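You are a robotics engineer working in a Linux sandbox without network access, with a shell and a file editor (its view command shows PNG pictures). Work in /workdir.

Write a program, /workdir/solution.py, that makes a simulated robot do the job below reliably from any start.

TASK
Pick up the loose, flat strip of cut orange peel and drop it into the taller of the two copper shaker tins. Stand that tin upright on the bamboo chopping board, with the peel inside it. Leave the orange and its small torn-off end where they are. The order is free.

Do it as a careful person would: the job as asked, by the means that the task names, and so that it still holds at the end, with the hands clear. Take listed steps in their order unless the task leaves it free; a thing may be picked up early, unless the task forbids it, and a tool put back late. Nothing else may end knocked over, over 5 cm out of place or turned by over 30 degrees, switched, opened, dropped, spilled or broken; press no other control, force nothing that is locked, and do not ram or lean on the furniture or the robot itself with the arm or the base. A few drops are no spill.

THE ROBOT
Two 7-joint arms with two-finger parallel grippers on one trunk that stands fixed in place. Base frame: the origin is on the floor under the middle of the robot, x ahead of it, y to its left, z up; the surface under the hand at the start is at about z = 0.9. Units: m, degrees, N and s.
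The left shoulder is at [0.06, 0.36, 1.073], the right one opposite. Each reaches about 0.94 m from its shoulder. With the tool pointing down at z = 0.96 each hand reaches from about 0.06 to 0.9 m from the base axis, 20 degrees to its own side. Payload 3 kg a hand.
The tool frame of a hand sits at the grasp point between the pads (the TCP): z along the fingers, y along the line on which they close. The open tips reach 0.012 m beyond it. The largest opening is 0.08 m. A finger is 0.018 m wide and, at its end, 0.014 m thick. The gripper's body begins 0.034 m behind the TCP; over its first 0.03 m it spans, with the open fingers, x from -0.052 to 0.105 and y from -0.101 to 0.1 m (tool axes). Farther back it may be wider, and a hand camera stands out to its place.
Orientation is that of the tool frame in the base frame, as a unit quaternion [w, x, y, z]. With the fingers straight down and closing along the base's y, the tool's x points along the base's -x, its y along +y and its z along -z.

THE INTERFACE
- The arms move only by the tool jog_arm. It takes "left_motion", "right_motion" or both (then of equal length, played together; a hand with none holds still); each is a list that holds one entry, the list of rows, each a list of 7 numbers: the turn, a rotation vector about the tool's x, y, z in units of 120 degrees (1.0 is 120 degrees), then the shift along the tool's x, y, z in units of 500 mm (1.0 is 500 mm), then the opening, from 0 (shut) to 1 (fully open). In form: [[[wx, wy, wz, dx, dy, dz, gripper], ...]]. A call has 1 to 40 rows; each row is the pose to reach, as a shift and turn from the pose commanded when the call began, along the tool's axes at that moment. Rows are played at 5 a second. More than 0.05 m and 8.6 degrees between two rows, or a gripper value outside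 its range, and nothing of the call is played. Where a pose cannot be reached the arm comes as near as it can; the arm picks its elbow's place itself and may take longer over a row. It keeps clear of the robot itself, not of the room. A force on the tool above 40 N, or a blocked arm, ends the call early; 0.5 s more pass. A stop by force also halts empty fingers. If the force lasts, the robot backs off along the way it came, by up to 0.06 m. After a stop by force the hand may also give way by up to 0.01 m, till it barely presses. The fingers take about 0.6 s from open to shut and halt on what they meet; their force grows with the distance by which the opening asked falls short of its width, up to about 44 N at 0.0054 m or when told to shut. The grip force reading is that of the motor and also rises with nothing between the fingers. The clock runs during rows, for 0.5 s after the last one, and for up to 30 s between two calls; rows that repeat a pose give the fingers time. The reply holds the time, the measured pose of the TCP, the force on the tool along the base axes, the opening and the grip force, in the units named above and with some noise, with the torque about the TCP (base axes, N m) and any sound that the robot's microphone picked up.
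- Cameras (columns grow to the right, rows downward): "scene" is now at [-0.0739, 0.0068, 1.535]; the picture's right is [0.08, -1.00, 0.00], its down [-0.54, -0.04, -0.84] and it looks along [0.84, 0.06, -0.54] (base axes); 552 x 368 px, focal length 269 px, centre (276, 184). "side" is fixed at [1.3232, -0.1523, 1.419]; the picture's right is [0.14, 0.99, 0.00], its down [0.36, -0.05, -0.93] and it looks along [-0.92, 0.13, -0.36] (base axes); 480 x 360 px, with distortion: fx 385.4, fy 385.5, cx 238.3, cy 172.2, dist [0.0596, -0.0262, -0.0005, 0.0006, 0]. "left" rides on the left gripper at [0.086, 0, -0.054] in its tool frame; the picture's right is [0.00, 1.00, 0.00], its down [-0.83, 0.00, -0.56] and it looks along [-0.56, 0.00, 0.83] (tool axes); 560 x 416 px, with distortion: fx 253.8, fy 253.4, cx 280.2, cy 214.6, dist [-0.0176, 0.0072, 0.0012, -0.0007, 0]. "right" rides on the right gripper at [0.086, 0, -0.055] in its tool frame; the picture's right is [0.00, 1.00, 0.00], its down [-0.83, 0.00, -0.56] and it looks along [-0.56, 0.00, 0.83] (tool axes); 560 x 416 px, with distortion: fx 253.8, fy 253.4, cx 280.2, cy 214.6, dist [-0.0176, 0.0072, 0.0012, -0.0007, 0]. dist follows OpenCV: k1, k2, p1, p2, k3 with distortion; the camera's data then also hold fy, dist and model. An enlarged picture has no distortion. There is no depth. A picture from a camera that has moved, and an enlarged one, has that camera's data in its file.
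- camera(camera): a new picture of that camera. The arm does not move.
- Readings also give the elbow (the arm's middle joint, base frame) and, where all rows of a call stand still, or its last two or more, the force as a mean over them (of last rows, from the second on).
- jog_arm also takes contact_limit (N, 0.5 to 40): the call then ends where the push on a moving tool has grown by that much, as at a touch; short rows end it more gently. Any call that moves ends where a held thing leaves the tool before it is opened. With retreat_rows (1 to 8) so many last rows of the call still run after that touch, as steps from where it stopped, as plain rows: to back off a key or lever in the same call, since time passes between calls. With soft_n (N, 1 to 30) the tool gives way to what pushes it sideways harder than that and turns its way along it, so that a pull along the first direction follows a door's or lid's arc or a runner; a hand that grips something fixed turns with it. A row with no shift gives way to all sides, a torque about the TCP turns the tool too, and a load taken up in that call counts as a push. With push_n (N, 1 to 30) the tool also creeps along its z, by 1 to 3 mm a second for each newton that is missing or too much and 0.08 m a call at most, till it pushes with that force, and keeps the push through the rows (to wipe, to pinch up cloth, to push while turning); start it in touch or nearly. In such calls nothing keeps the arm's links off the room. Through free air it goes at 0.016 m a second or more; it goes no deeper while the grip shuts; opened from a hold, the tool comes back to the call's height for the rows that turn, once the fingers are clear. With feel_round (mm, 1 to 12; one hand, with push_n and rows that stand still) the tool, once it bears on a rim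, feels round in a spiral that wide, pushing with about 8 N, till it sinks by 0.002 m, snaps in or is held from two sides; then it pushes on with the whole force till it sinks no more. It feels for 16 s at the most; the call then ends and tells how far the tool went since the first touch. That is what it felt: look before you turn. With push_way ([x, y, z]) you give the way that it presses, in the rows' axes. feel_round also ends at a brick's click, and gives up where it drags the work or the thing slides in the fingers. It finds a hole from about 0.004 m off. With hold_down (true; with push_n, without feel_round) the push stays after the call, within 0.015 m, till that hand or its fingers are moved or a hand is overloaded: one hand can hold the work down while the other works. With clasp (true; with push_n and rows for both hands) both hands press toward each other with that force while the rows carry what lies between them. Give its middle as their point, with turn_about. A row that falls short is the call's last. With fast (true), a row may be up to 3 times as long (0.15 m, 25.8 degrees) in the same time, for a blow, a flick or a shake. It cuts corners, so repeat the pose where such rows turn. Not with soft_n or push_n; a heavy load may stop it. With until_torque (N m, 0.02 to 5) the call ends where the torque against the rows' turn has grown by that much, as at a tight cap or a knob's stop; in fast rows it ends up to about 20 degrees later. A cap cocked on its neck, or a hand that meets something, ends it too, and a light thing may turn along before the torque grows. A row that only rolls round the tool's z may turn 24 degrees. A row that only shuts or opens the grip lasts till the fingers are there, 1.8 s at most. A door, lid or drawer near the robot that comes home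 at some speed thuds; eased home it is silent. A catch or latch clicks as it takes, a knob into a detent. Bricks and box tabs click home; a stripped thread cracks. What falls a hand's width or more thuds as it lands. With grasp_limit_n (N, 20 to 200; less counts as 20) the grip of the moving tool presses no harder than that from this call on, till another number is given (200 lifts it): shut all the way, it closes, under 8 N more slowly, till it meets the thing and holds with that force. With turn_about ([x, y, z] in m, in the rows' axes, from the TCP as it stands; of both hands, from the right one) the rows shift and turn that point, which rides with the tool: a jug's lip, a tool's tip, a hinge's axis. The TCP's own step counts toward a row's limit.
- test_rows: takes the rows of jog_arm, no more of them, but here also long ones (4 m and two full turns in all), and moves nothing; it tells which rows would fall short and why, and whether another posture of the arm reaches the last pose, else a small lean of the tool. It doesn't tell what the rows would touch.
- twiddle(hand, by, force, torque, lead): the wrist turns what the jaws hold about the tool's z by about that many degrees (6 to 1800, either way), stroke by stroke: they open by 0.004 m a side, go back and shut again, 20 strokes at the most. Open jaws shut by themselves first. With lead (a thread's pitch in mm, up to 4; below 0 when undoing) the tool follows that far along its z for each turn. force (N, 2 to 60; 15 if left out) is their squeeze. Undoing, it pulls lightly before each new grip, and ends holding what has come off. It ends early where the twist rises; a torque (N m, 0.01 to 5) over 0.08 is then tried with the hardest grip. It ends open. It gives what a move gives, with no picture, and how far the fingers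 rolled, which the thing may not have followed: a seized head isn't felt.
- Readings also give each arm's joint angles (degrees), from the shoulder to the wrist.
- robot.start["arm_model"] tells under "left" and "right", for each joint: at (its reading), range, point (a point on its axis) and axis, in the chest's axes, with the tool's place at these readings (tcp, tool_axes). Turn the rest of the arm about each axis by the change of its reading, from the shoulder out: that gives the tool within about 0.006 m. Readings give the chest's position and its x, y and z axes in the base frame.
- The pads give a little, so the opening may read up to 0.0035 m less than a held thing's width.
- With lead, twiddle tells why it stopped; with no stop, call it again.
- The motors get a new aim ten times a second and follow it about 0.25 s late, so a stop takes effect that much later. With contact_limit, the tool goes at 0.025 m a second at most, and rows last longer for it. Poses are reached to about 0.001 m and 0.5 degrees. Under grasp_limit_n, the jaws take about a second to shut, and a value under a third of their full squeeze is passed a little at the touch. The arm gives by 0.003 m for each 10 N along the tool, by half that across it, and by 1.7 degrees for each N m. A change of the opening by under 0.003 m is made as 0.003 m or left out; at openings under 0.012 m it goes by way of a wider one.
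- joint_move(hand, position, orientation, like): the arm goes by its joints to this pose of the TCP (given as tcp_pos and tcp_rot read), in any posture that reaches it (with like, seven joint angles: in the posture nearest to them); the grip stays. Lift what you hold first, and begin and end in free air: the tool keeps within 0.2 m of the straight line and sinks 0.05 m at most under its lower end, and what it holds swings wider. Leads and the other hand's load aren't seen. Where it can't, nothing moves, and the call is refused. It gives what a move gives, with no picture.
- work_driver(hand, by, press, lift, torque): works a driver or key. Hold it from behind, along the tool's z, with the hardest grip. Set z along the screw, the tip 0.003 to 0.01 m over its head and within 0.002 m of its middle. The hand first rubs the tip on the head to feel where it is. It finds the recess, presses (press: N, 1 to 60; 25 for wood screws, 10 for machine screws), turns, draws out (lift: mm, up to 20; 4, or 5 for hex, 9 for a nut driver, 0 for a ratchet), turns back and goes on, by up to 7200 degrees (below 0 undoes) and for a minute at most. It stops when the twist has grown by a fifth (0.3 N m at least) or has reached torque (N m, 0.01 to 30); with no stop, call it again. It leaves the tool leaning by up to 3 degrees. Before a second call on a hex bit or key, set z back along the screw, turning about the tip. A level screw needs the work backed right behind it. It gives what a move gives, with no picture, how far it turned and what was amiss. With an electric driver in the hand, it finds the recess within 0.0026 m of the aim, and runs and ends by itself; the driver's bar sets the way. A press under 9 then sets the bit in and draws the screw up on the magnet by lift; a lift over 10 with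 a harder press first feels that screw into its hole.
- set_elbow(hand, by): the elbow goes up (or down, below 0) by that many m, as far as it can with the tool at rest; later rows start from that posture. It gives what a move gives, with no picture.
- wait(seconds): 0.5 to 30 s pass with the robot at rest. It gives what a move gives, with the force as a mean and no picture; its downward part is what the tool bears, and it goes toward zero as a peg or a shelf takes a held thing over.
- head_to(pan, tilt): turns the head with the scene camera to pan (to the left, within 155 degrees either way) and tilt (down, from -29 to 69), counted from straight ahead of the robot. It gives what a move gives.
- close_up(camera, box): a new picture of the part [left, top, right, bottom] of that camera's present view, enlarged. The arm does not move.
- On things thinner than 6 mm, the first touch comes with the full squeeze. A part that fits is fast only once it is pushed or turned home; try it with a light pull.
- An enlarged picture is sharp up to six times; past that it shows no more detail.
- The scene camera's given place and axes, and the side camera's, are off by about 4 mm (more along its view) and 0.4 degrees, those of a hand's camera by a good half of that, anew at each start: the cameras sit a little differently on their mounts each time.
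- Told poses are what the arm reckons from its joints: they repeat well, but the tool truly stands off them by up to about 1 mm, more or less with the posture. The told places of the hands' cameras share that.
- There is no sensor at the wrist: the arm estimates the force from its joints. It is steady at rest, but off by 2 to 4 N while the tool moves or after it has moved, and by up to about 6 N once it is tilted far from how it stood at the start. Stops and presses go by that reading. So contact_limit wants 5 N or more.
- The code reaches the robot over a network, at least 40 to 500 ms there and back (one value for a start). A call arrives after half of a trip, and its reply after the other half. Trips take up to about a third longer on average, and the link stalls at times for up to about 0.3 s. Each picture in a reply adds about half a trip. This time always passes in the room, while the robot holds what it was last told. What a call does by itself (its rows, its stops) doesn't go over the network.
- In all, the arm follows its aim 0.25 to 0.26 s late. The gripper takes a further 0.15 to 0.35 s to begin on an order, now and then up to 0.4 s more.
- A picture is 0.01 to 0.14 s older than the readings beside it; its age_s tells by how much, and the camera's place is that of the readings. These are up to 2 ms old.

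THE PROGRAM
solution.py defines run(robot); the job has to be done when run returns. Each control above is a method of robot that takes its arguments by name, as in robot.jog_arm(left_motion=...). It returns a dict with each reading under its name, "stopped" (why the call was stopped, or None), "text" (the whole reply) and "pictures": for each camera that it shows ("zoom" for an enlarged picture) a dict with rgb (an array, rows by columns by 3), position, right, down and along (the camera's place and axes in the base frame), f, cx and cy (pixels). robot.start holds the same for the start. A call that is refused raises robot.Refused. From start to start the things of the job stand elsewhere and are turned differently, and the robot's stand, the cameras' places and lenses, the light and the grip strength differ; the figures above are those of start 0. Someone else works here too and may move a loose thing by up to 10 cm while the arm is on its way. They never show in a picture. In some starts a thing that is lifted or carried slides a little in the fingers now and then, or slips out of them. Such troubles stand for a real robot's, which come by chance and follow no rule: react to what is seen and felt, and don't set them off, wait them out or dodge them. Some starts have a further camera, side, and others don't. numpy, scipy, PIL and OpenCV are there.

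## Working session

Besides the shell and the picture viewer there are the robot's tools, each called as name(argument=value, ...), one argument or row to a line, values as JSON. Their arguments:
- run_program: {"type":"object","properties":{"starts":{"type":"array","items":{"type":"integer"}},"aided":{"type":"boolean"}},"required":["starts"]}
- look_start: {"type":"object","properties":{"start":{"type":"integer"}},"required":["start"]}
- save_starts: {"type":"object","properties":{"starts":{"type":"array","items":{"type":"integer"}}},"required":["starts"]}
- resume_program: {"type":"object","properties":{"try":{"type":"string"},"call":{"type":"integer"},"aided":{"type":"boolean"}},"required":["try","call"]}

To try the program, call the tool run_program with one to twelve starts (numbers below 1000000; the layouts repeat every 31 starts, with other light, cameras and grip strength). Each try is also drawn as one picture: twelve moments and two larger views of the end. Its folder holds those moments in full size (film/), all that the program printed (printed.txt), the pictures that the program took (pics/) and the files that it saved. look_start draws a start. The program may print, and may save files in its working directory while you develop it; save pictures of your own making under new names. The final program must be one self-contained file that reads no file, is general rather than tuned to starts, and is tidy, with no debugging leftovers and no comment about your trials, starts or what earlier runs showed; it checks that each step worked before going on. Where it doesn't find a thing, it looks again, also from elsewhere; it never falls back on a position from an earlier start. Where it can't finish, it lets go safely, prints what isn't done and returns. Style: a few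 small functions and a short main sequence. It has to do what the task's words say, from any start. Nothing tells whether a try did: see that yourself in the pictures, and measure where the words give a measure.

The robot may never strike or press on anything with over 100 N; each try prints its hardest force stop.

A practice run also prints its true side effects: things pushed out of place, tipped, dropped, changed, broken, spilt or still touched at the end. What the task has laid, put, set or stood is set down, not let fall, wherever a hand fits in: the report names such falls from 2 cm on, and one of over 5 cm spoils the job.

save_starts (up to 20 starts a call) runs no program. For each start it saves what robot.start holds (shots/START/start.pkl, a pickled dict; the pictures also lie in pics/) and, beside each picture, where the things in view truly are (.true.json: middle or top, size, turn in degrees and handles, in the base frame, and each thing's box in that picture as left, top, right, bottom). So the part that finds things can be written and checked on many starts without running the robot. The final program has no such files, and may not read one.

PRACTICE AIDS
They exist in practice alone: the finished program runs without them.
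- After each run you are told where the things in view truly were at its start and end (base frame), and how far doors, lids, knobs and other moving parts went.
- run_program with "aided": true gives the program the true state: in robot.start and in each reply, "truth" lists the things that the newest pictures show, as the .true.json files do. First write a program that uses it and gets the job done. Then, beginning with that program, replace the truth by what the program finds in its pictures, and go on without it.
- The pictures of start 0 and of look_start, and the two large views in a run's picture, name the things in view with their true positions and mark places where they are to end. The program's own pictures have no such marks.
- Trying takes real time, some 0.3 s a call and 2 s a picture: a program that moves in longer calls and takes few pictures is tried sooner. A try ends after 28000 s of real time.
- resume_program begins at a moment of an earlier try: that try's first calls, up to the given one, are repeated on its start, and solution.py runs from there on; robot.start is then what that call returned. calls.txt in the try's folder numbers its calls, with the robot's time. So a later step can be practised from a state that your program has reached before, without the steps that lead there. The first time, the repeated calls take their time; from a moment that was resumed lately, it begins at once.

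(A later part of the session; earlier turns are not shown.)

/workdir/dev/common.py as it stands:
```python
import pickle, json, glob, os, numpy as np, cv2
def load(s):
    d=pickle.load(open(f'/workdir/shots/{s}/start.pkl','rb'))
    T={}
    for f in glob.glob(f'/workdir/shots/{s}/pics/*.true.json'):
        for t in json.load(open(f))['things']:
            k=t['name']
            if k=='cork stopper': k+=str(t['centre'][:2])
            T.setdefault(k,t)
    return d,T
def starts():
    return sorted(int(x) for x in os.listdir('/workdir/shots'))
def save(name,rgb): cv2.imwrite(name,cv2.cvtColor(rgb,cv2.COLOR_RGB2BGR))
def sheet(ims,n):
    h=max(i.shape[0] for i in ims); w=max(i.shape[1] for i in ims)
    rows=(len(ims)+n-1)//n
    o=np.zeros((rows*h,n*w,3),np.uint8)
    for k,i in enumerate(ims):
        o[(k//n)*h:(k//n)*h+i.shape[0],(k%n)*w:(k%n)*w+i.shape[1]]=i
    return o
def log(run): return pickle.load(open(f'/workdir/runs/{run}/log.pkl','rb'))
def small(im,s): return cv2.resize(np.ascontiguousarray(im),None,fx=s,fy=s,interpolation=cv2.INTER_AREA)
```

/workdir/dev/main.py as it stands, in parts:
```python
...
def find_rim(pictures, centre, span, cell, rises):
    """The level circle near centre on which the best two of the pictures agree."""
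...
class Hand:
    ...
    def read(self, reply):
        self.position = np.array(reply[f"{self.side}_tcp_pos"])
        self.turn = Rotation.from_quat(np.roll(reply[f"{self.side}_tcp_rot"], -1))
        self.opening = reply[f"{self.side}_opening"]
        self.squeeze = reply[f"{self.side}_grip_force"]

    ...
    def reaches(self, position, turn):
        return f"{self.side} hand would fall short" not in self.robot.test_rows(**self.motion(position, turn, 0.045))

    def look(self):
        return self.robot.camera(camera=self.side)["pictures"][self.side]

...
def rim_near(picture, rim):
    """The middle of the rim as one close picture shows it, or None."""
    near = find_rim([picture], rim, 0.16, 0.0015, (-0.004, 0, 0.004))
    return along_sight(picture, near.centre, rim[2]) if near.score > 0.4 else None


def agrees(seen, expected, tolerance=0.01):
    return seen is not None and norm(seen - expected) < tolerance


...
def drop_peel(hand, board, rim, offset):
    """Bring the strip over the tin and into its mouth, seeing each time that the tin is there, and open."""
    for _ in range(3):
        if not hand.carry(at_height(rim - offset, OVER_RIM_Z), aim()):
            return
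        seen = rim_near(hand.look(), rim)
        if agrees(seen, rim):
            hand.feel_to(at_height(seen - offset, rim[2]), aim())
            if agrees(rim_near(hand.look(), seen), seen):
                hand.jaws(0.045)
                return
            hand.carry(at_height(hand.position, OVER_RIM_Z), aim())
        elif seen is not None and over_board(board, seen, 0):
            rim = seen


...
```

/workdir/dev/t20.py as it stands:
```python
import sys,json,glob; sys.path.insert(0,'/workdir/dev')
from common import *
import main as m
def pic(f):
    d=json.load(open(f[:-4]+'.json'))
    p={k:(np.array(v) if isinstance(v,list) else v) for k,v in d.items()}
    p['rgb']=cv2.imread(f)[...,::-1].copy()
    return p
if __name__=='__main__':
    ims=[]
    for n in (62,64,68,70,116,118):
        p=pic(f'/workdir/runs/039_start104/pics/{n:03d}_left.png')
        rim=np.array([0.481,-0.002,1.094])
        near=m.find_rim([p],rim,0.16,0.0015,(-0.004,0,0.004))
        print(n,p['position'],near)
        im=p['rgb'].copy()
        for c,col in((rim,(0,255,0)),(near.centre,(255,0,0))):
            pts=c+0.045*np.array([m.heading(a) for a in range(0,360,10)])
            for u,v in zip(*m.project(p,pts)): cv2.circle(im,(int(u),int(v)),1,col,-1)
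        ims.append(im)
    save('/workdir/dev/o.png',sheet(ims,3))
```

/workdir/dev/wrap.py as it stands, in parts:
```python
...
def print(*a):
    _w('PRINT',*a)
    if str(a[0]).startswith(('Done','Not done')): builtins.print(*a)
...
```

View /workdir/dev/o.png

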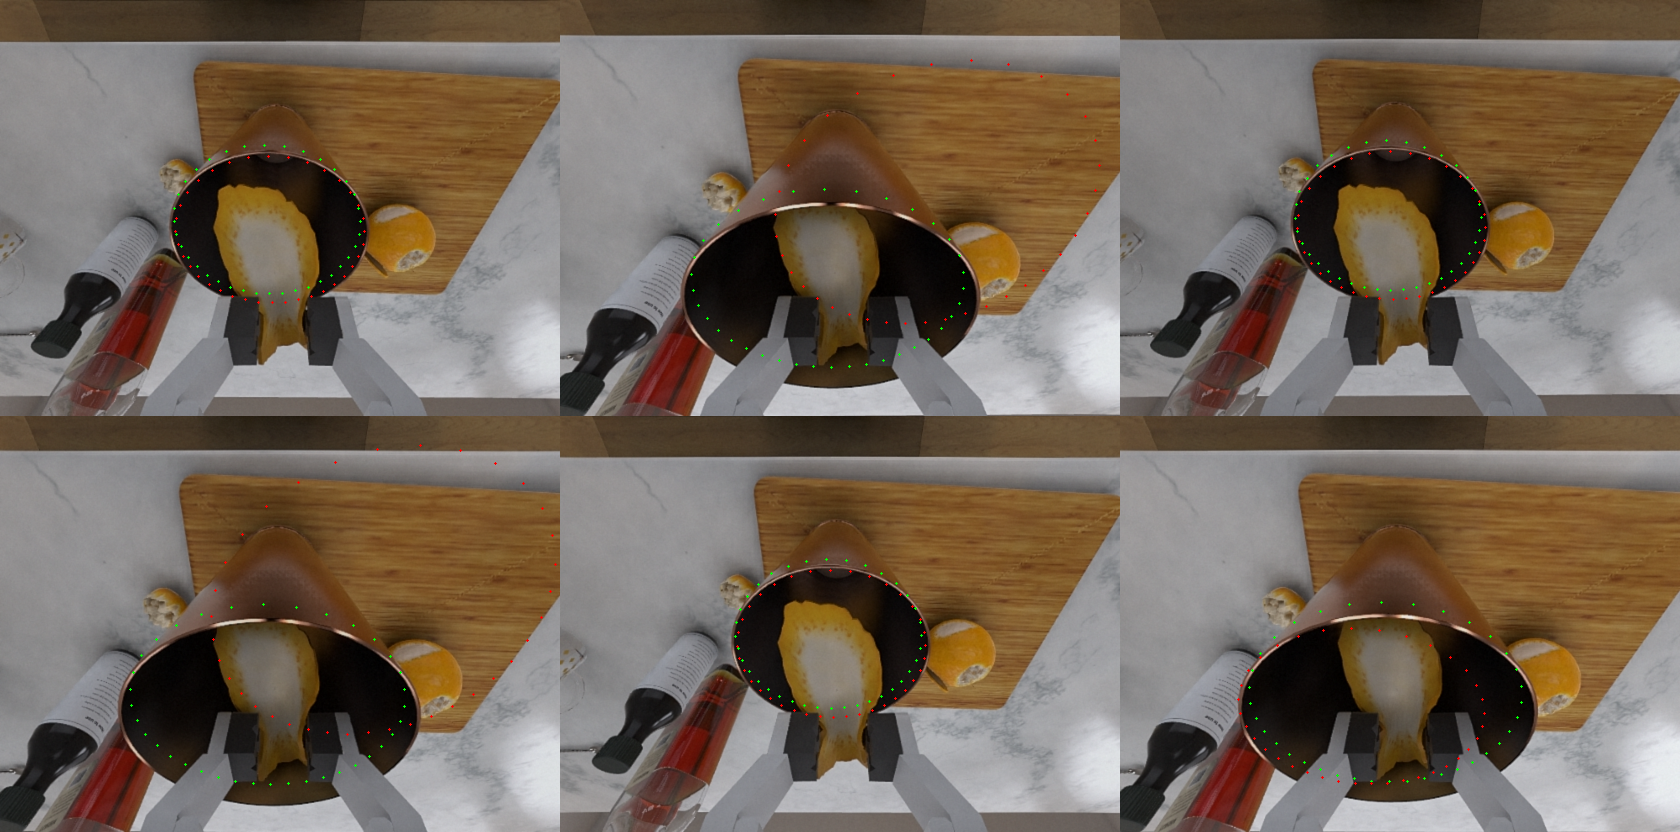

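```bash
cd /workdir; cat > dev/t21.py <<'E'
import sys,json,glob; sys.path.insert(0,'/workdir/dev')
from common import *
import main as m, time
from t20 import pic
for run in sorted(glob.glob('/workdir/runs/039_*')):
    k=0
    for f in sorted(glob.glob(run+'/pics/*.png')):
        if 'left' not in f and 'right' not in f: continue
        p=pic(f)
        z=p['position'][2]
        if 'left' in f and z<1.16:
            rim=np.array([p['position'][0]+0.08,p['position'][1],1.094])
        elif 'right' in f and z<1.30:
            rim=np.array([p['position'][0]+0.086,p['position'][1]+0.04,1.076])
        else: continue
        old=m.find_rim([p],rim,0.16,0.0015,(-0.004,0,0.004))
        rs=np.arange(-0.012,0.0121,0.002)
        sc=[m.find_rim([p],rim,0.16,0.0015,(r,)).score for r in rs]
        print(run[-3:],f.split('/')[-1][:-4],round(z,3),'old %.2f'%old.score,'best %.2f at %.3f'%(max(sc),rs[np.argmax(sc)]),np.round(sc,2))
        k+=1
        if k>6: break
E
python3 dev/t21.py | cut -c1-150; for s in 106 110 102; do echo; echo $s;  awk '{printf "%s:%s ", $1,$4}' runs/039_start$s/calls.txt | sed 's/jog_arm/j/g; s/camera/C/g; s/test_rows/t/g'; done
```

```text
100 012_right 1.265 old 0.89 best 0.91 at 0.002 [0.48 0.52 0.58 0.68 0.79 0.86 0.89 0.91 0.88 0.83 0.75 0.65 0.55]
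100 015_right 1.154 old 0.63 best 0.67 at 0.002 [0.3  0.32 0.32 0.34 0.35 0.38 0.57 0.67 0.63 0.45 0.31 0.28 0.23]
100 063_left 1.149 old 0.65 best 0.65 at 0.000 [0.25 0.25 0.27 0.26 0.32 0.51 0.65 0.46 0.32 0.24 0.22 0.19 0.18]
101 012_right 1.264 old 0.88 best 0.88 at -0.006 [0.7  0.78 0.87 0.88 0.88 0.86 0.79 0.7  0.62 0.55 0.5  0.47 0.45]
101 015_right 1.153 old 0.72 best 0.72 at -0.004 [0.33 0.36 0.42 0.61 0.72 0.64 0.44 0.3  0.22 0.21 0.22 0.2  0.19]
101 061_left 1.148 old 0.63 best 0.63 at 0.004 [0.25 0.24 0.25 0.25 0.26 0.26 0.3  0.41 0.63 0.47 0.29 0.23 0.2 ]
102 012_right 1.264 old 0.90 best 0.90 at 0.000 [0.55 0.59 0.69 0.79 0.85 0.9  0.9  0.89 0.82 0.74 0.65 0.54 0.48]
102 015_right 1.154 old 0.67 best 0.67 at 0.000 [0.38 0.39 0.39 0.38 0.39 0.58 0.67 0.59 0.39 0.29 0.27 0.28 0.25]
102 058_left 1.148 old 0.56 best 0.58 at -0.002 [0.25 0.26 0.27 0.28 0.35 0.58 0.56 0.37 0.28 0.23 0.21 0.21 0.19]
103 012_right 1.264 old 0.91 best 0.91 at -0.004 [0.69 0.81 0.86 0.89 0.91 0.86 0.8  0.73 0.62 0.54 0.49 0.45 0.42]
103 015_right 1.154 old 0.74 best 0.74 at -0.004 [0.36 0.37 0.38 0.56 0.74 0.72 0.54 0.34 0.26 0.23 0.22 0.23 0.2 ]
103 060_left 1.148 old 0.56 best 0.59 at -0.002 [0.23 0.26 0.25 0.35 0.56 0.59 0.39 0.29 0.25 0.21 0.23 0.2  0.22]
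104 012_right 1.264 old 0.84 best 0.87 at -0.002 [0.55 0.65 0.74 0.82 0.84 0.87 0.83 0.79 0.71 0.64 0.56 0.52 0.5 ]
104 015_right 1.153 old 0.75 best 0.75 at 0.000 [0.34 0.35 0.35 0.36 0.42 0.62 0.75 0.71 0.5  0.37 0.3  0.26 0.21]
104 064_left 1.149 old 0.28 best 0.64 at 0.008 [0.22 0.23 0.29 0.29 0.28 0.27 0.25 0.23 0.27 0.44 0.64 0.4  0.26]
104 070_left 1.148 old 0.28 best 0.65 at 0.008 [0.22 0.23 0.27 0.31 0.28 0.27 0.24 0.2  0.25 0.42 0.65 0.41 0.26]
104 076_left 1.148 old 0.29 best 0.65 at 0.008 [0.23 0.22 0.27 0.3  0.29 0.28 0.25 0.21 0.26 0.38 0.65 0.47 0.27]
104 118_left 1.149 old 0.31 best 0.65 at 0.008 [0.24 0.24 0.28 0.31 0.31 0.29 0.27 0.24 0.29 0.5  0.65 0.38 0.25]
104 124_left 1.148 old 0.29 best 0.67 at 0.008 [0.24 0.23 0.28 0.31 0.29 0.28 0.26 0.22 0.26 0.4  0.67 0.43 0.27]
105 014_right 1.264 old 0.83 best 0.86 at -0.002 [0.48 0.56 0.67 0.74 0.83 0.86 0.82 0.81 0.73 0.65 0.56 0.48 0.45]
105 017_right 1.154 old 0.73 best 0.73 at 0.000 [0.33 0.36 0.37 0.37 0.43 0.64 0.73 0.6  0.38 0.3  0.27 0.24 0.21]
105 064_left 1.148 old 0.46 best 0.61 at 0.002 [0.3  0.28 0.27 0.27 0.27 0.28 0.43 0.61 0.46 0.31 0.26 0.21 0.19]
106 014_right 1.265 old 0.85 best 0.89 at -0.010 [0.84 0.89 0.89 0.88 0.85 0.77 0.7  0.61 0.54 0.5  0.47 0.45 0.43]
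106 017_right 1.154 old 0.60 best 0.67 at -0.006 [0.37 0.43 0.6  0.67 0.6  0.45 0.3  0.24 0.24 0.23 0.25 0.25 0.21]
106 098_left 1.149 old 0.61 best 0.61 at 0.000 [0.26 0.26 0.25 0.3  0.4  0.59 0.61 0.42 0.34 0.33 0.25 0.27 0.31]
107 013_right 1.265 old 0.89 best 0.90 at -0.002 [0.53 0.6  0.71 0.78 0.87 0.9  0.89 0.87 0.81 0.72 0.62 0.51 0.46]
107 016_right 1.155 old 0.70 best 0.70 at 0.000 [0.32 0.34 0.37 0.4  0.4  0.54 0.7  0.67 0.51 0.36 0.26 0.24 0.22]
107 062_left 1.148 old 0.59 best 0.59 at 0.004 [0.25 0.24 0.24 0.26 0.24 0.26 0.33 0.55 0.59 0.34 0.25 0.22 0.2 ]
108 013_right 1.264 old 0.84 best 0.90 at -0.008 [0.83 0.86 0.9  0.89 0.84 0.8  0.71 0.63 0.56 0.52 0.49 0.46 0.44]
108 016_right 1.154 old 0.62 best 0.73 at -0.006 [0.39 0.52 0.67 0.73 0.62 0.44 0.32 0.27 0.25 0.25 0.24 0.22 0.2 ]
108 061_left 1.149 old 0.63 best 0.63 at 0.000 [0.27 0.27 0.27 0.25 0.29 0.41 0.63 0.52 0.34 0.26 0.23 0.24 0.21]
109 013_right 1.264 old 0.91 best 0.91 at -0.004 [0.62 0.72 0.81 0.86 0.91 0.88 0.84 0.79 0.69 0.6  0.51 0.48 0.45]
109 016_right 1.154 old 0.67 best 0.72 at -0.002 [0.35 0.36 0.36 0.4  0.59 0.72 0.67 0.48 0.34 0.27 0.24 0.25 0.23]
109 062_left 1.149 old 0.59 best 0.59 at 0.000 [0.27 0.29 0.27 0.26 0.28 0.37 0.59 0.56 0.39 0.27 0.2  0.21 0.2 ]
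110 012_right 1.264 old 0.89 best 0.89 at 0.002 [0.52 0.55 0.62 0.73 0.79 0.87 0.89 0.89 0.87 0.81 0.73 0.63 0.54]
110 015_right 1.153 old 0.59 best 0.60 at 0.002 [0.37 0.39 0.41 0.41 0.39 0.4  0.49 0.6  0.59 0.49 0.36 0.29 0.29]
110 030_right 1.265 old 0.87 best 0.89 at 0.002 [0.55 0.58 0.64 0.73 0.8  0.87 0.87 0.89 0.87 0.79 0.73 0.63 0.54]
110 033_right 1.154 old 0.69 best 0.69 at 0.004 [0.3  0.32 0.35 0.38 0.4  0.42 0.52 0.69 0.69 0.55 0.35 0.27 0.23]
110 052_right 1.265 old 0.87 best 0.89 at 0.002 [0.55 0.58 0.65 0.73 0.81 0.86 0.87 0.89 0.84 0.79 0.71 0.62 0.52]
110 055_right 1.154 old 0.68 best 0.68 at 0.004 [0.3  0.32 0.34 0.36 0.39 0.4  0.51 0.68 0.68 0.56 0.37 0.29 0.26]
111 013_right 1.264 old 0.87 best 0.87 at -0.004 [0.54 0.63 0.73 0.8  0.87 0.86 0.84 0.8  0.75 0.64 0.54 0.44 0.42]
111 016_right 1.154 old 0.74 best 0.74 at 0.000 [0.33 0.35 0.36 0.38 0.52 0.69 0.74 0.58 0.38 0.29 0.24 0.23 0.22]
111 063_left 1.148 old 0.63 best 0.63 at 0.000 [0.3  0.3  0.28 0.25 0.29 0.42 0.63 0.53 0.33 0.26 0.24 0.21 0.21]

106
1:head_to 2:j 3:j 4:C 5:C 6:C 7:j 8:C 9:j 10:j 11:C 12:j 13:C 14:j 15:j 16:j 17:j 18:j 19:j 20:j 21:j 22:head_to 23:j 24:j 25:C 26:C 27:C 28:t 29:j 30:C 31:j 32:C 33:j 34:C 35:t 36:t 37:j 38:j 39:j 40:j 41:j 42:j 43:j 44:j 45:head_to 46:j 47:j 48:C 49:C 50:C 51:t 52:j 53:C 54:j 55:C 56:j 57:C 58:t 59:t 60:t 61:t 62:j 63:j 64:j 65:j 66:j 67:j 68:j 69:j 70:j 71:C 72:j 73:C 74:j 75:C 76:j 77:head_to 78:j 79:j 80:j 81:C 82:C 83:C 84:t 85:t 86:j 87:C 88:j 89:j 
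110
1:head_to 2:j 3:j 4:C 5:C 6:C 7:j 8:C 9:j 10:j 11:C 12:j 13:C 14:j 15:j 16:head_to 17:j 18:j 19:C 20:C 21:C 22:j 23:C 24:j 25:j 26:C 27:j 28:C 29:j 30:j 31:j 32:j 33:j 34:head_to 35:j 36:j 37:C 38:C 39:C 40:j 41:C 42:j 43:j 44:C 45:j 46:C 47:j 48:j 49:j 50:j 51:j 52:j 53:j 54:j 55:j 56:head_to 57:j 58:j 59:C 60:C 61:C 62:t 63:j 64:C 65:j 66:C 67:j 68:C 69:t 70:t 71:j 72:j 73:j 74:j 75:j 76:j 77:j 78:j 79:j 80:head_to 81:j 82:j 83:C 84:C 85:C 86:t 87:j 88:C 89:j 90:j 
102
1:head_to 2:j 3:j 4:C 5:C 6:C 7:j 8:C 9:j 10:j 11:C 12:j 13:C 14:j 15:j 16:j 17:j 18:j 19:j 20:j 21:j 22:head_to 23:j 24:j 25:C 26:C 27:C 28:t 29:j 30:C 31:j 32:C 33:j 34:C 35:t 36:t 37:j 38:j 39:j 40:j 41:j 42:j 43:j 44:j 45:j 46:C 47:j 48:C 49:j 50:head_to 51:j 52:j 53:j 54:C 55:C 56:C 57:t 58:j 59:C 60:j 61:j 
```

View /workdir/runs/039_start106/film.png

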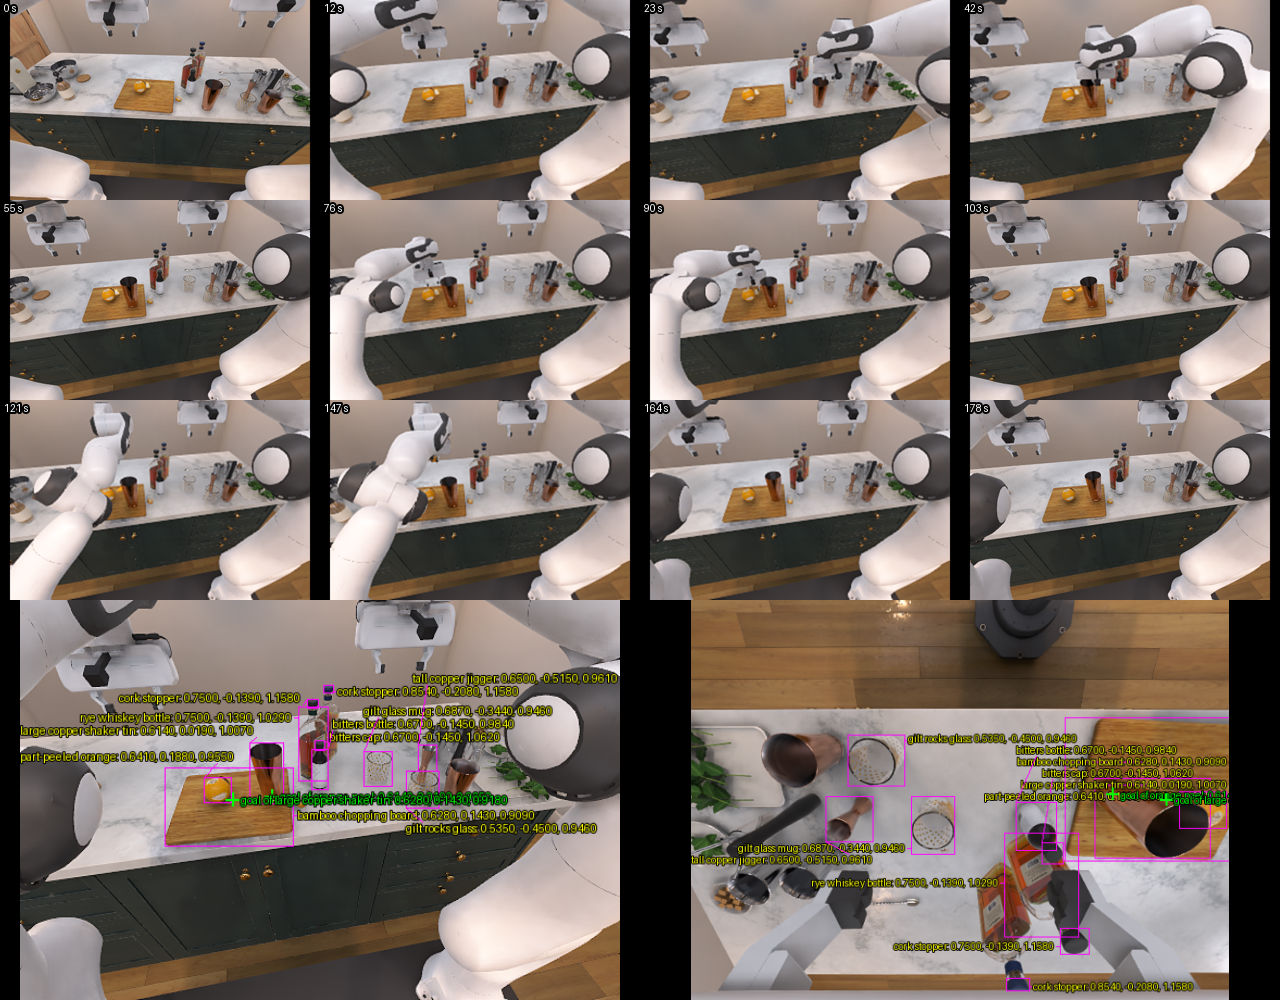

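View /workdir/runs/039_start110/film.png

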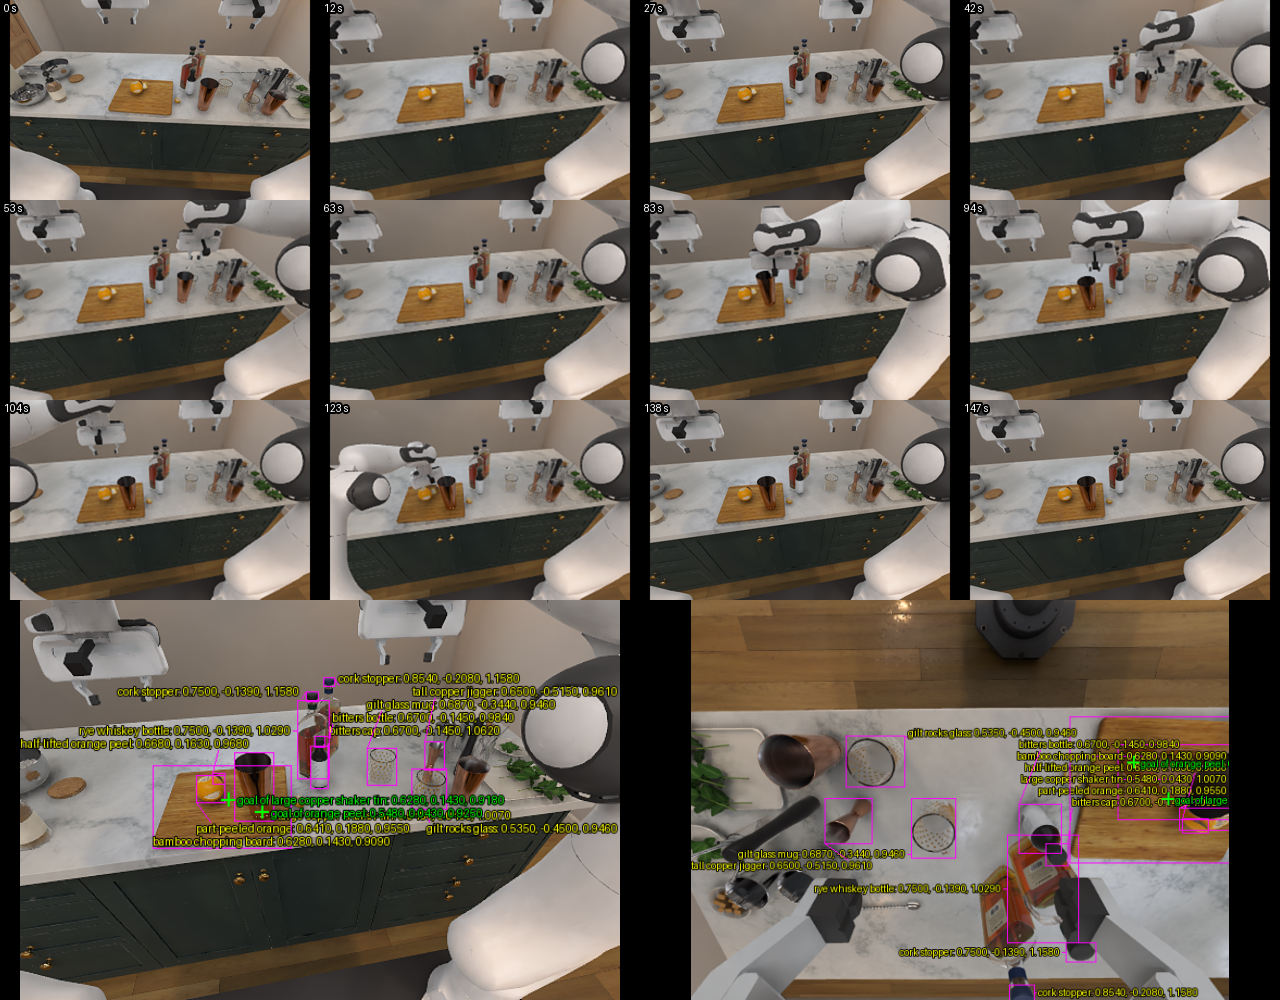

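```bash
cd /workdir; sed -n 28,48p runs/039_start106/calls.txt | tr '\n' ';'; echo; sed -n 9,56p runs/039_start110/calls.txt | tr '\n' ';'; echo; ls runs/039_start106/pics runs/039_start110/pics runs/039_start106/film runs/039_start110/film | grep -v json | tr '\n' ' '; cat > dev/t22.py <<'E'
import sys,json,glob; sys.path.insert(0,'/workdir/dev')
from common import *
from t20 import pic
def mk(run,names,out,n=3):
    ims=[]
    for nm in names:
        im=cv2.imread(f'/workdir/runs/{run}/{nm}')[...,::-1].copy()
        im=cv2.resize(im,(560,int(560*im.shape[0]/im.shape[1])))
        cv2.putText(im,nm,(5,20),0,0.6,(255,255,0),2); ims.append(im)
    save(out,sheet(ims,n))
if __name__=='__main__': mk(sys.argv[1],sys.argv[2:],'/workdir/dev/o.png')
E
```

```text
28 57.4 s test_rows;29 60.1 s jog_arm;30 60.5 s camera;31 62.2 s jog_arm;32 62.6 s camera;33 65.0 s jog_arm;34 65.4 s camera;35 66.2 s test_rows;36 66.6 s test_rows;37 67.9 s jog_arm;38 76.0 s jog_arm;39 81.8 s jog_arm;40 83.4 s jog_arm;41 89.7 s jog_arm;42 91.9 s jog_arm;43 93.4 s jog_arm;44 96.1 s jog_arm;45 97.4 s head_to;46 100.1 s jog_arm;47 101.5 s jog_arm;48 101.9 s camera;
9 12.0 s jog_arm;10 13.6 s jog_arm;11 13.8 s camera;12 19.3 s jog_arm;13 19.4 s camera;14 21.1 s jog_arm;15 22.4 s jog_arm;16 23.5 s head_to;17 24.7 s jog_arm;18 26.5 s jog_arm;19 26.6 s camera;20 26.8 s camera;21 26.9 s camera;22 31.3 s jog_arm;23 31.4 s camera;24 34.2 s jog_arm;25 35.9 s jog_arm;26 36.0 s camera;27 41.6 s jog_arm;28 41.7 s camera;29 44.7 s jog_arm;30 46.3 s jog_arm;31 47.8 s jog_arm;32 49.4 s jog_arm;33 50.6 s jog_arm;34 51.7 s head_to;35 53.0 s jog_arm;36 54.8 s jog_arm;37 55.0 s camera;38 55.1 s camera;39 55.3 s camera;40 59.7 s jog_arm;41 59.8 s camera;42 62.6 s jog_arm;43 64.2 s jog_arm;44 64.3 s camera;45 69.9 s jog_arm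;46 70.0 s camera;47 72.9 s jog_arm;48 74.5 s jog_arm;49 76.3 s jog_arm;50 77.5 s jog_arm;51 82.9 s jog_arm;52 87.3 s jog_arm;53 89.0 s jog_arm;54 90.6 s jog_arm;55 91.8 s jog_arm;56 92.9 s head_to;
runs/039_start106/film: 00_0s.png 01_12s.png 02_23s.png 03_42s.png 04_55s.png 05_76s.png 06_90s.png 07_103s.png 08_121s.png 09_147s.png 10_164s.png 11_178s.png  runs/039_start106/pics: 000_left.png 000_right.png 000_scene.png 000_side.png 005_left.png 006_right.png 007_scene.png 009_left.png 014_right.png 017_right.png 034_left.png 035_right.png 036_scene.png 040_left.png 042_left.png 044_left.png 064_left.png 065_right.png 066_scene.png 070_left.png 072_left.png 074_left.png 093_left.png 095_left.png 098_left.png 105_left.png 106_right.png 107_scene.png 111_left.png  runs/039_start110/film: 00_0s.png 01_12s.png 02_27s.png 03_42s.png 04_53s.png 05_63s.png 06_83s.png 07_94s.png 08_104s.png 09_123s.png 10_138s.png 11_147s.png  runs/039_start110/pics: 000_left.png 000_right.png 000_scene.png 000_side.png 004_left.png 005_right.png 006_scene.png 008_left.png 012_right.png 015_right.png 022_left.png 023_right.png 024_scene.png 026_left.png 030_right.png 033_right.png 044_left.png 045_right.png 046_scene.png 048_left.png 052_right.png 055_right.png 072_left.png 073_right.png 074_scene.png 077_left.png 080_left.png 082_left.png 101_left.png 102_right.png 103_scene.png 106_left.png 
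```

```bash
cd /workdir; python3 dev/t22.py 039_start106 pics/036_scene.png pics/044_left.png film/05_76s.png film/06_90s.png pics/066_scene.png pics/074_left.png pics/070_left.png pics/093_left.png pics/111_left.png; cp dev/o.png dev/o2.png; python3 dev/t22.py 039_start110 pics/012_right.png pics/015_right.png pics/030_right.png pics/033_right.png pics/045_right.png pics/055_right.png
```

```text
(no output)
```

View /workdir/dev/o2.png

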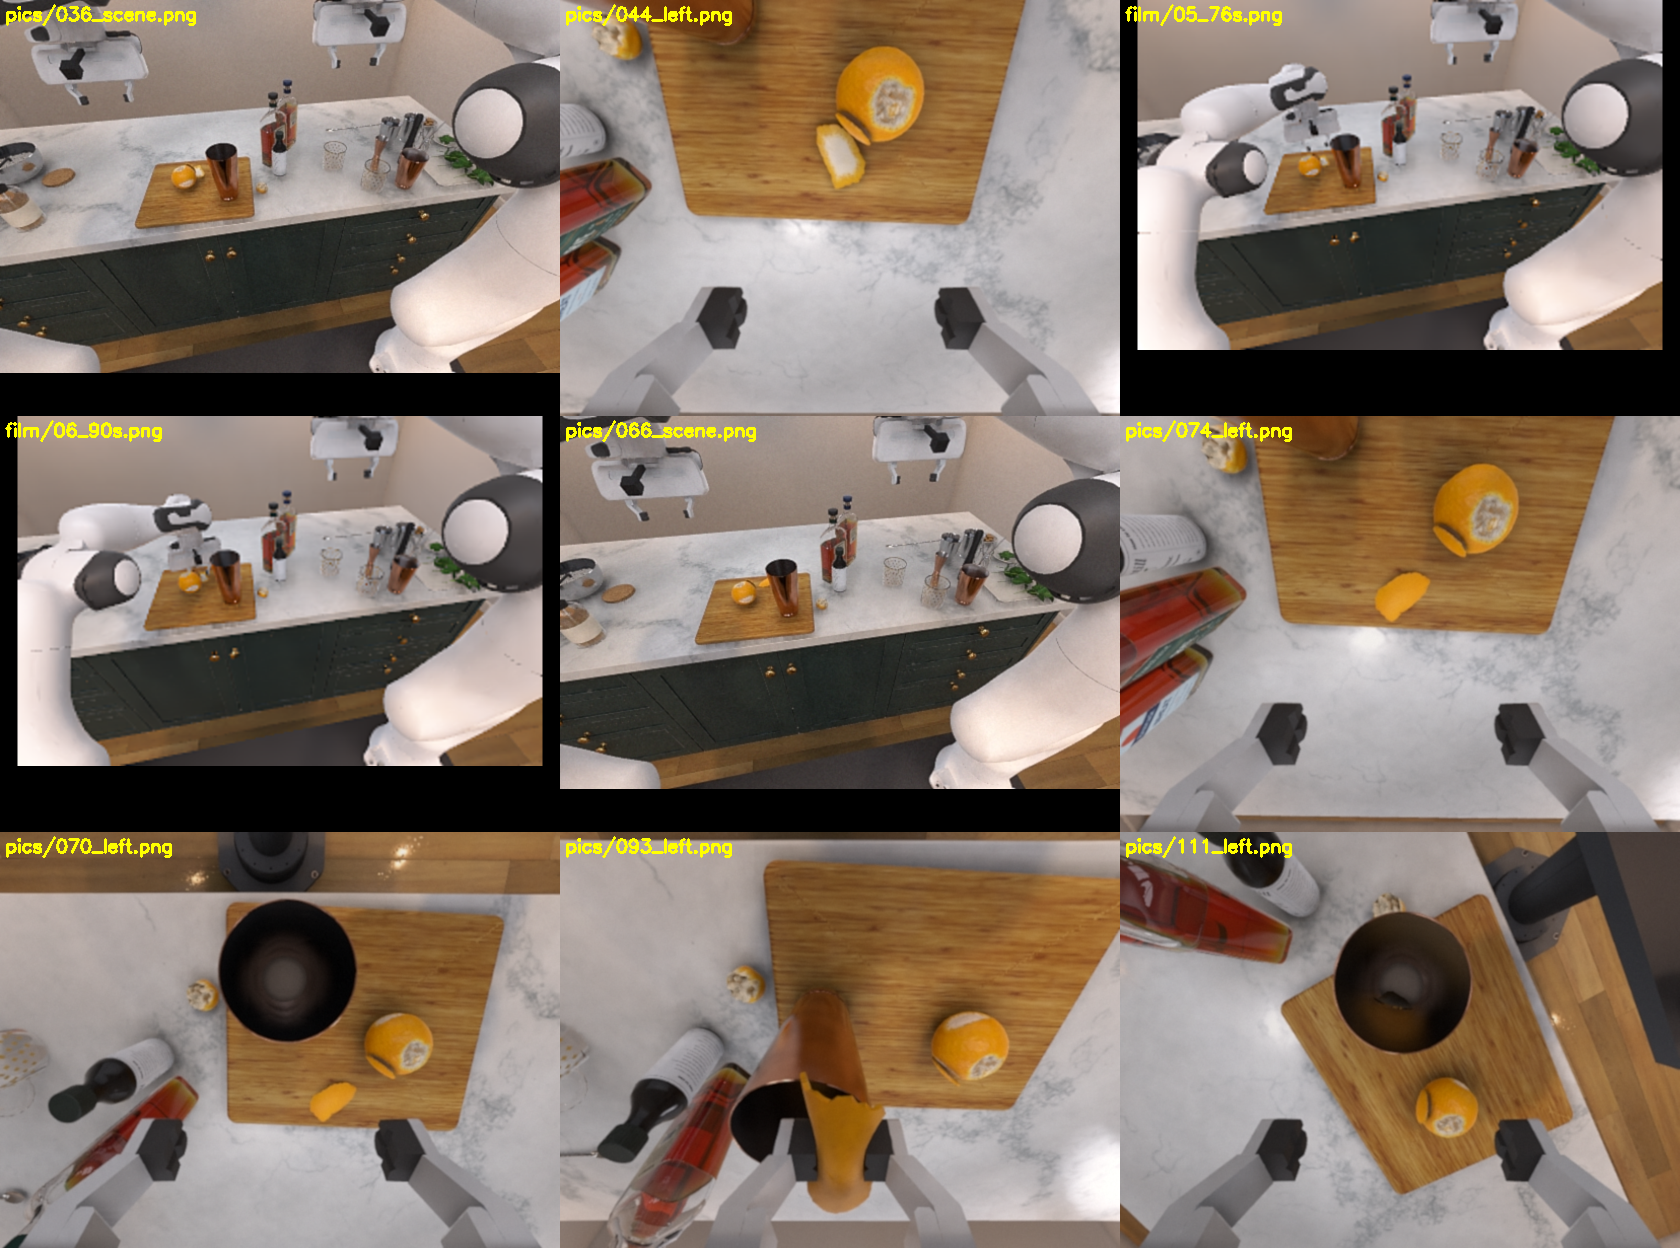

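View /workdir/dev/o.png

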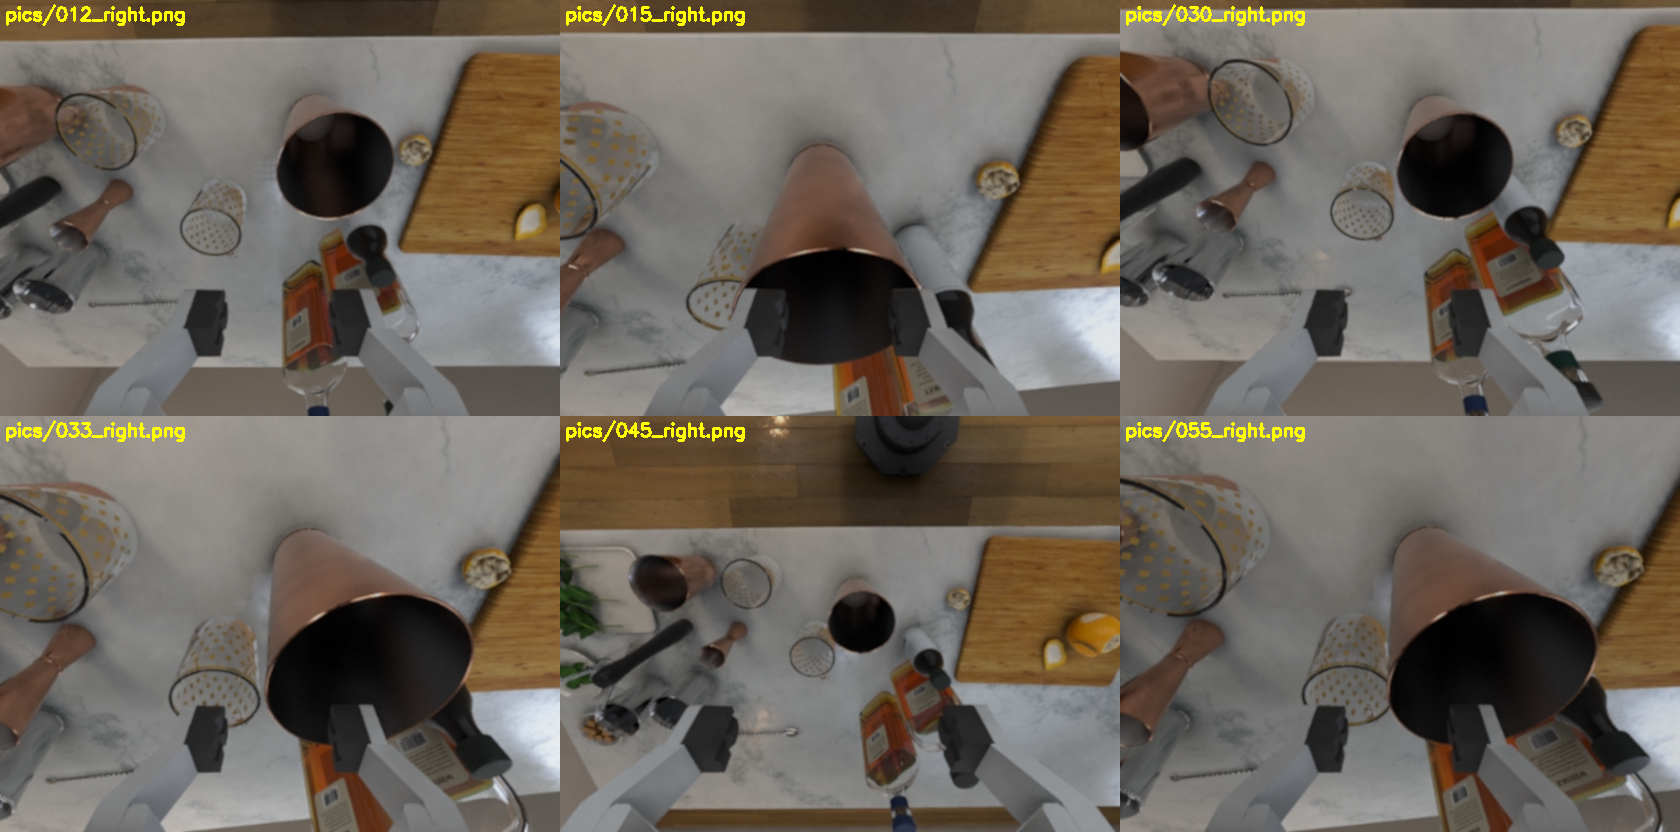

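```bash
cd /workdir; cp dev/main.py dev/main_v4.py; python3 - <<'E'
s=open('/workdir/dev/main.py').read()
old="near = find_rim([picture], rim, 0.16, 0.0015, (-0.004, 0, 0.004))"
new="near = find_rim([picture], rim, 0.16, 0.0015, np.linspace(-0.014, 0.014, 15))"
assert old in s
s=s.replace(old,new)
open('/workdir/dev/main.py','w').write(s)
E
cat > dev/t23.py <<'E'
import sys,json,glob; sys.path.insert(0,'/workdir/dev')
from common import *
import main as m, main_v4 as o, time
from t20 import pic
for run in sorted(glob.glob('/workdir/runs/039_*')):
  for side in('left','right'):
    fs=sorted(glob.glob(run+f'/pics/*{side}.png')); k=0
    for f0,f in zip(fs,fs[1:]):
        p=pic(f); z=p['position'][2]
        if side=='left' and z<1.16: rim=np.array([p['position'][0]+0.08,p['position'][1],1.094])
        elif side=='right' and z<1.2: rim=np.array([p['position'][0]+0.086,p['position'][1]+0.04,1.076])
        else: continue
        t=time.process_time(); a=m.rim_near(pic(f0),rim); t=time.process_time()-t
        b=m.rim_near(p,rim); a0=o.rim_near(pic(f0),rim); b0=o.rim_near(p,rim)
        d=lambda a,b: None if a is None or b is None else np.round((b-a)[:2]*1000,1)
        print(run[-3:],f.split('/')[-1][:-4],'new',d(a,b),'old',d(a0,b0),'new-old',d(b0,b),'%.2fs'%t)
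        k+=1
        if k>2: break
E
python3 dev/t23.py
```

```text
100 063_left new [ 1.7 -0.2] old [0. 0.] new-old [0. 0.] 0.15s
100 015_right new [ 2.2 -0.3] old [3. 1.] new-old [-0.8 -1.3] 0.14s
101 061_left new [ 2.8 -0.2] old [ 2.8 -0.2] new-old [0. 0.] 0.14s
101 015_right new [-1.6 -1.1] old [-2.5 -1.5] new-old [0. 0.] 0.14s
102 058_left new [0.2 1.5] old [ 0.3 -0. ] new-old [0.  1.5] 0.14s
102 015_right new [ 0.9 -1. ] old [ 1.5 -1.5] new-old [0. 0.] 0.14s
103 060_left new [ 0.3 -0.2] old [-1.1 -0.1] new-old [ 1.4 -0. ] 0.15s
103 015_right new [-1.  -0.1] old [-1.  -0.1] new-old [0. 0.] 0.14s
104 064_left new [ 6.2 -1.7] old None new-old None 0.14s
104 070_left new [ 8.  -0.3] old None new-old None 0.14s
104 076_left new [ 6.3 -0.2] old None new-old None 0.14s
104 015_right new [ 0.3 -0.6] old [ 0.3 -0.6] new-old [0. 0.] 0.14s
105 064_left new [3.1 0. ] old [ 1.7 -1.6] new-old [1.5 1.6] 0.14s
105 017_right new [0.9 0.5] old [1.5 0. ] new-old [0. 0.] 0.14s
106 098_left new [0.3 0.1] old [0.5 0.1] new-old [0. 0.] 0.14s
106 017_right new [-1.3 -1.7] old [-1.  -1.5] new-old [-0.6 -1.1] 0.15s
107 062_left new [ 3.2 -1.8] old [ 4.9 -1.7] new-old [0. 0.] 0.15s
107 016_right new [1.5 0. ] old [1.5 0. ] new-old [0. 0.] 0.15s
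108 061_left new [0. 0.] old [0. 0.] new-old [0. 0.] 0.15s
108 016_right new [-4.2 -1.8] old [-2.4 -1.5] new-old [-0.5  0.3] 0.15s
109 062_left new [0. 0.] old [0. 0.] new-old [0. 0.] 0.15s
109 016_right new [-0.4 -0.3] old [ 0.3 -0.6] new-old [-0.7  0.3] 0.15s
110 015_right new [ 30.6 -45.4] old [ 30.1 -46.4] new-old [-0.1  1.5] 0.14s
110 033_right new [ 3.  -0.6] old [ 3.  -0.6] new-old [0. 0.] 0.15s
110 055_right new [2.1 0.6] old [ 1.5 -0.5] new-old [0. 0.] 0.14s
111 063_left new [0.  1.5] old [0.  1.5] new-old [0. 0.] 0.15s
111 016_right new [-0.6  0.5] old [0. 0.] new-old [0. 0.] 0.15s
```

```bash
cd /workdir; python3 - <<'E'
s=open('/workdir/dev/main.py').read()
old="if agrees(rim_near(hand.look(), seen), seen):"
new="if agrees(rim_near(hand.look(), seen), seen, 0.015):"
assert old in s
s=s.replace(old,new)
old='''"""The middle of the rim as one close picture shows it, or None."""'''
new='''"""The middle of the rim as one close picture shows it, or None.

    So near, a small error in the camera's place changes the rim's apparent size, hence the range of heights.
    """'''
assert old in s
s=s.replace(old,new)
open('/workdir/dev/main.py','w').write(s)
E
cp dev/main.py solution.py; python3 -m pyflakes solution.py 2>&1 | head; diff dev/main_v4.py solution.py
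```

```text
python3.13: No module named pyflakes
357,358c357,361
<     """The middle of the rim as one close picture shows it, or None."""
<     near = find_rim([picture], rim, 0.16, 0.0015, (-0.004, 0, 0.004))
---
>     """The middle of the rim as one close picture shows it, or None.
> 
>     So near, a small error in the camera's place changes the rim's apparent size, hence the range of heights.
>     """
>     near = find_rim([picture], rim, 0.16, 0.0015, np.linspace(-0.014, 0.014, 15))
523c526
<             if agrees(rim_near(hand.look(), seen), seen):
---
>             if agrees(rim_near(hand.look(), seen), seen, 0.015):
```

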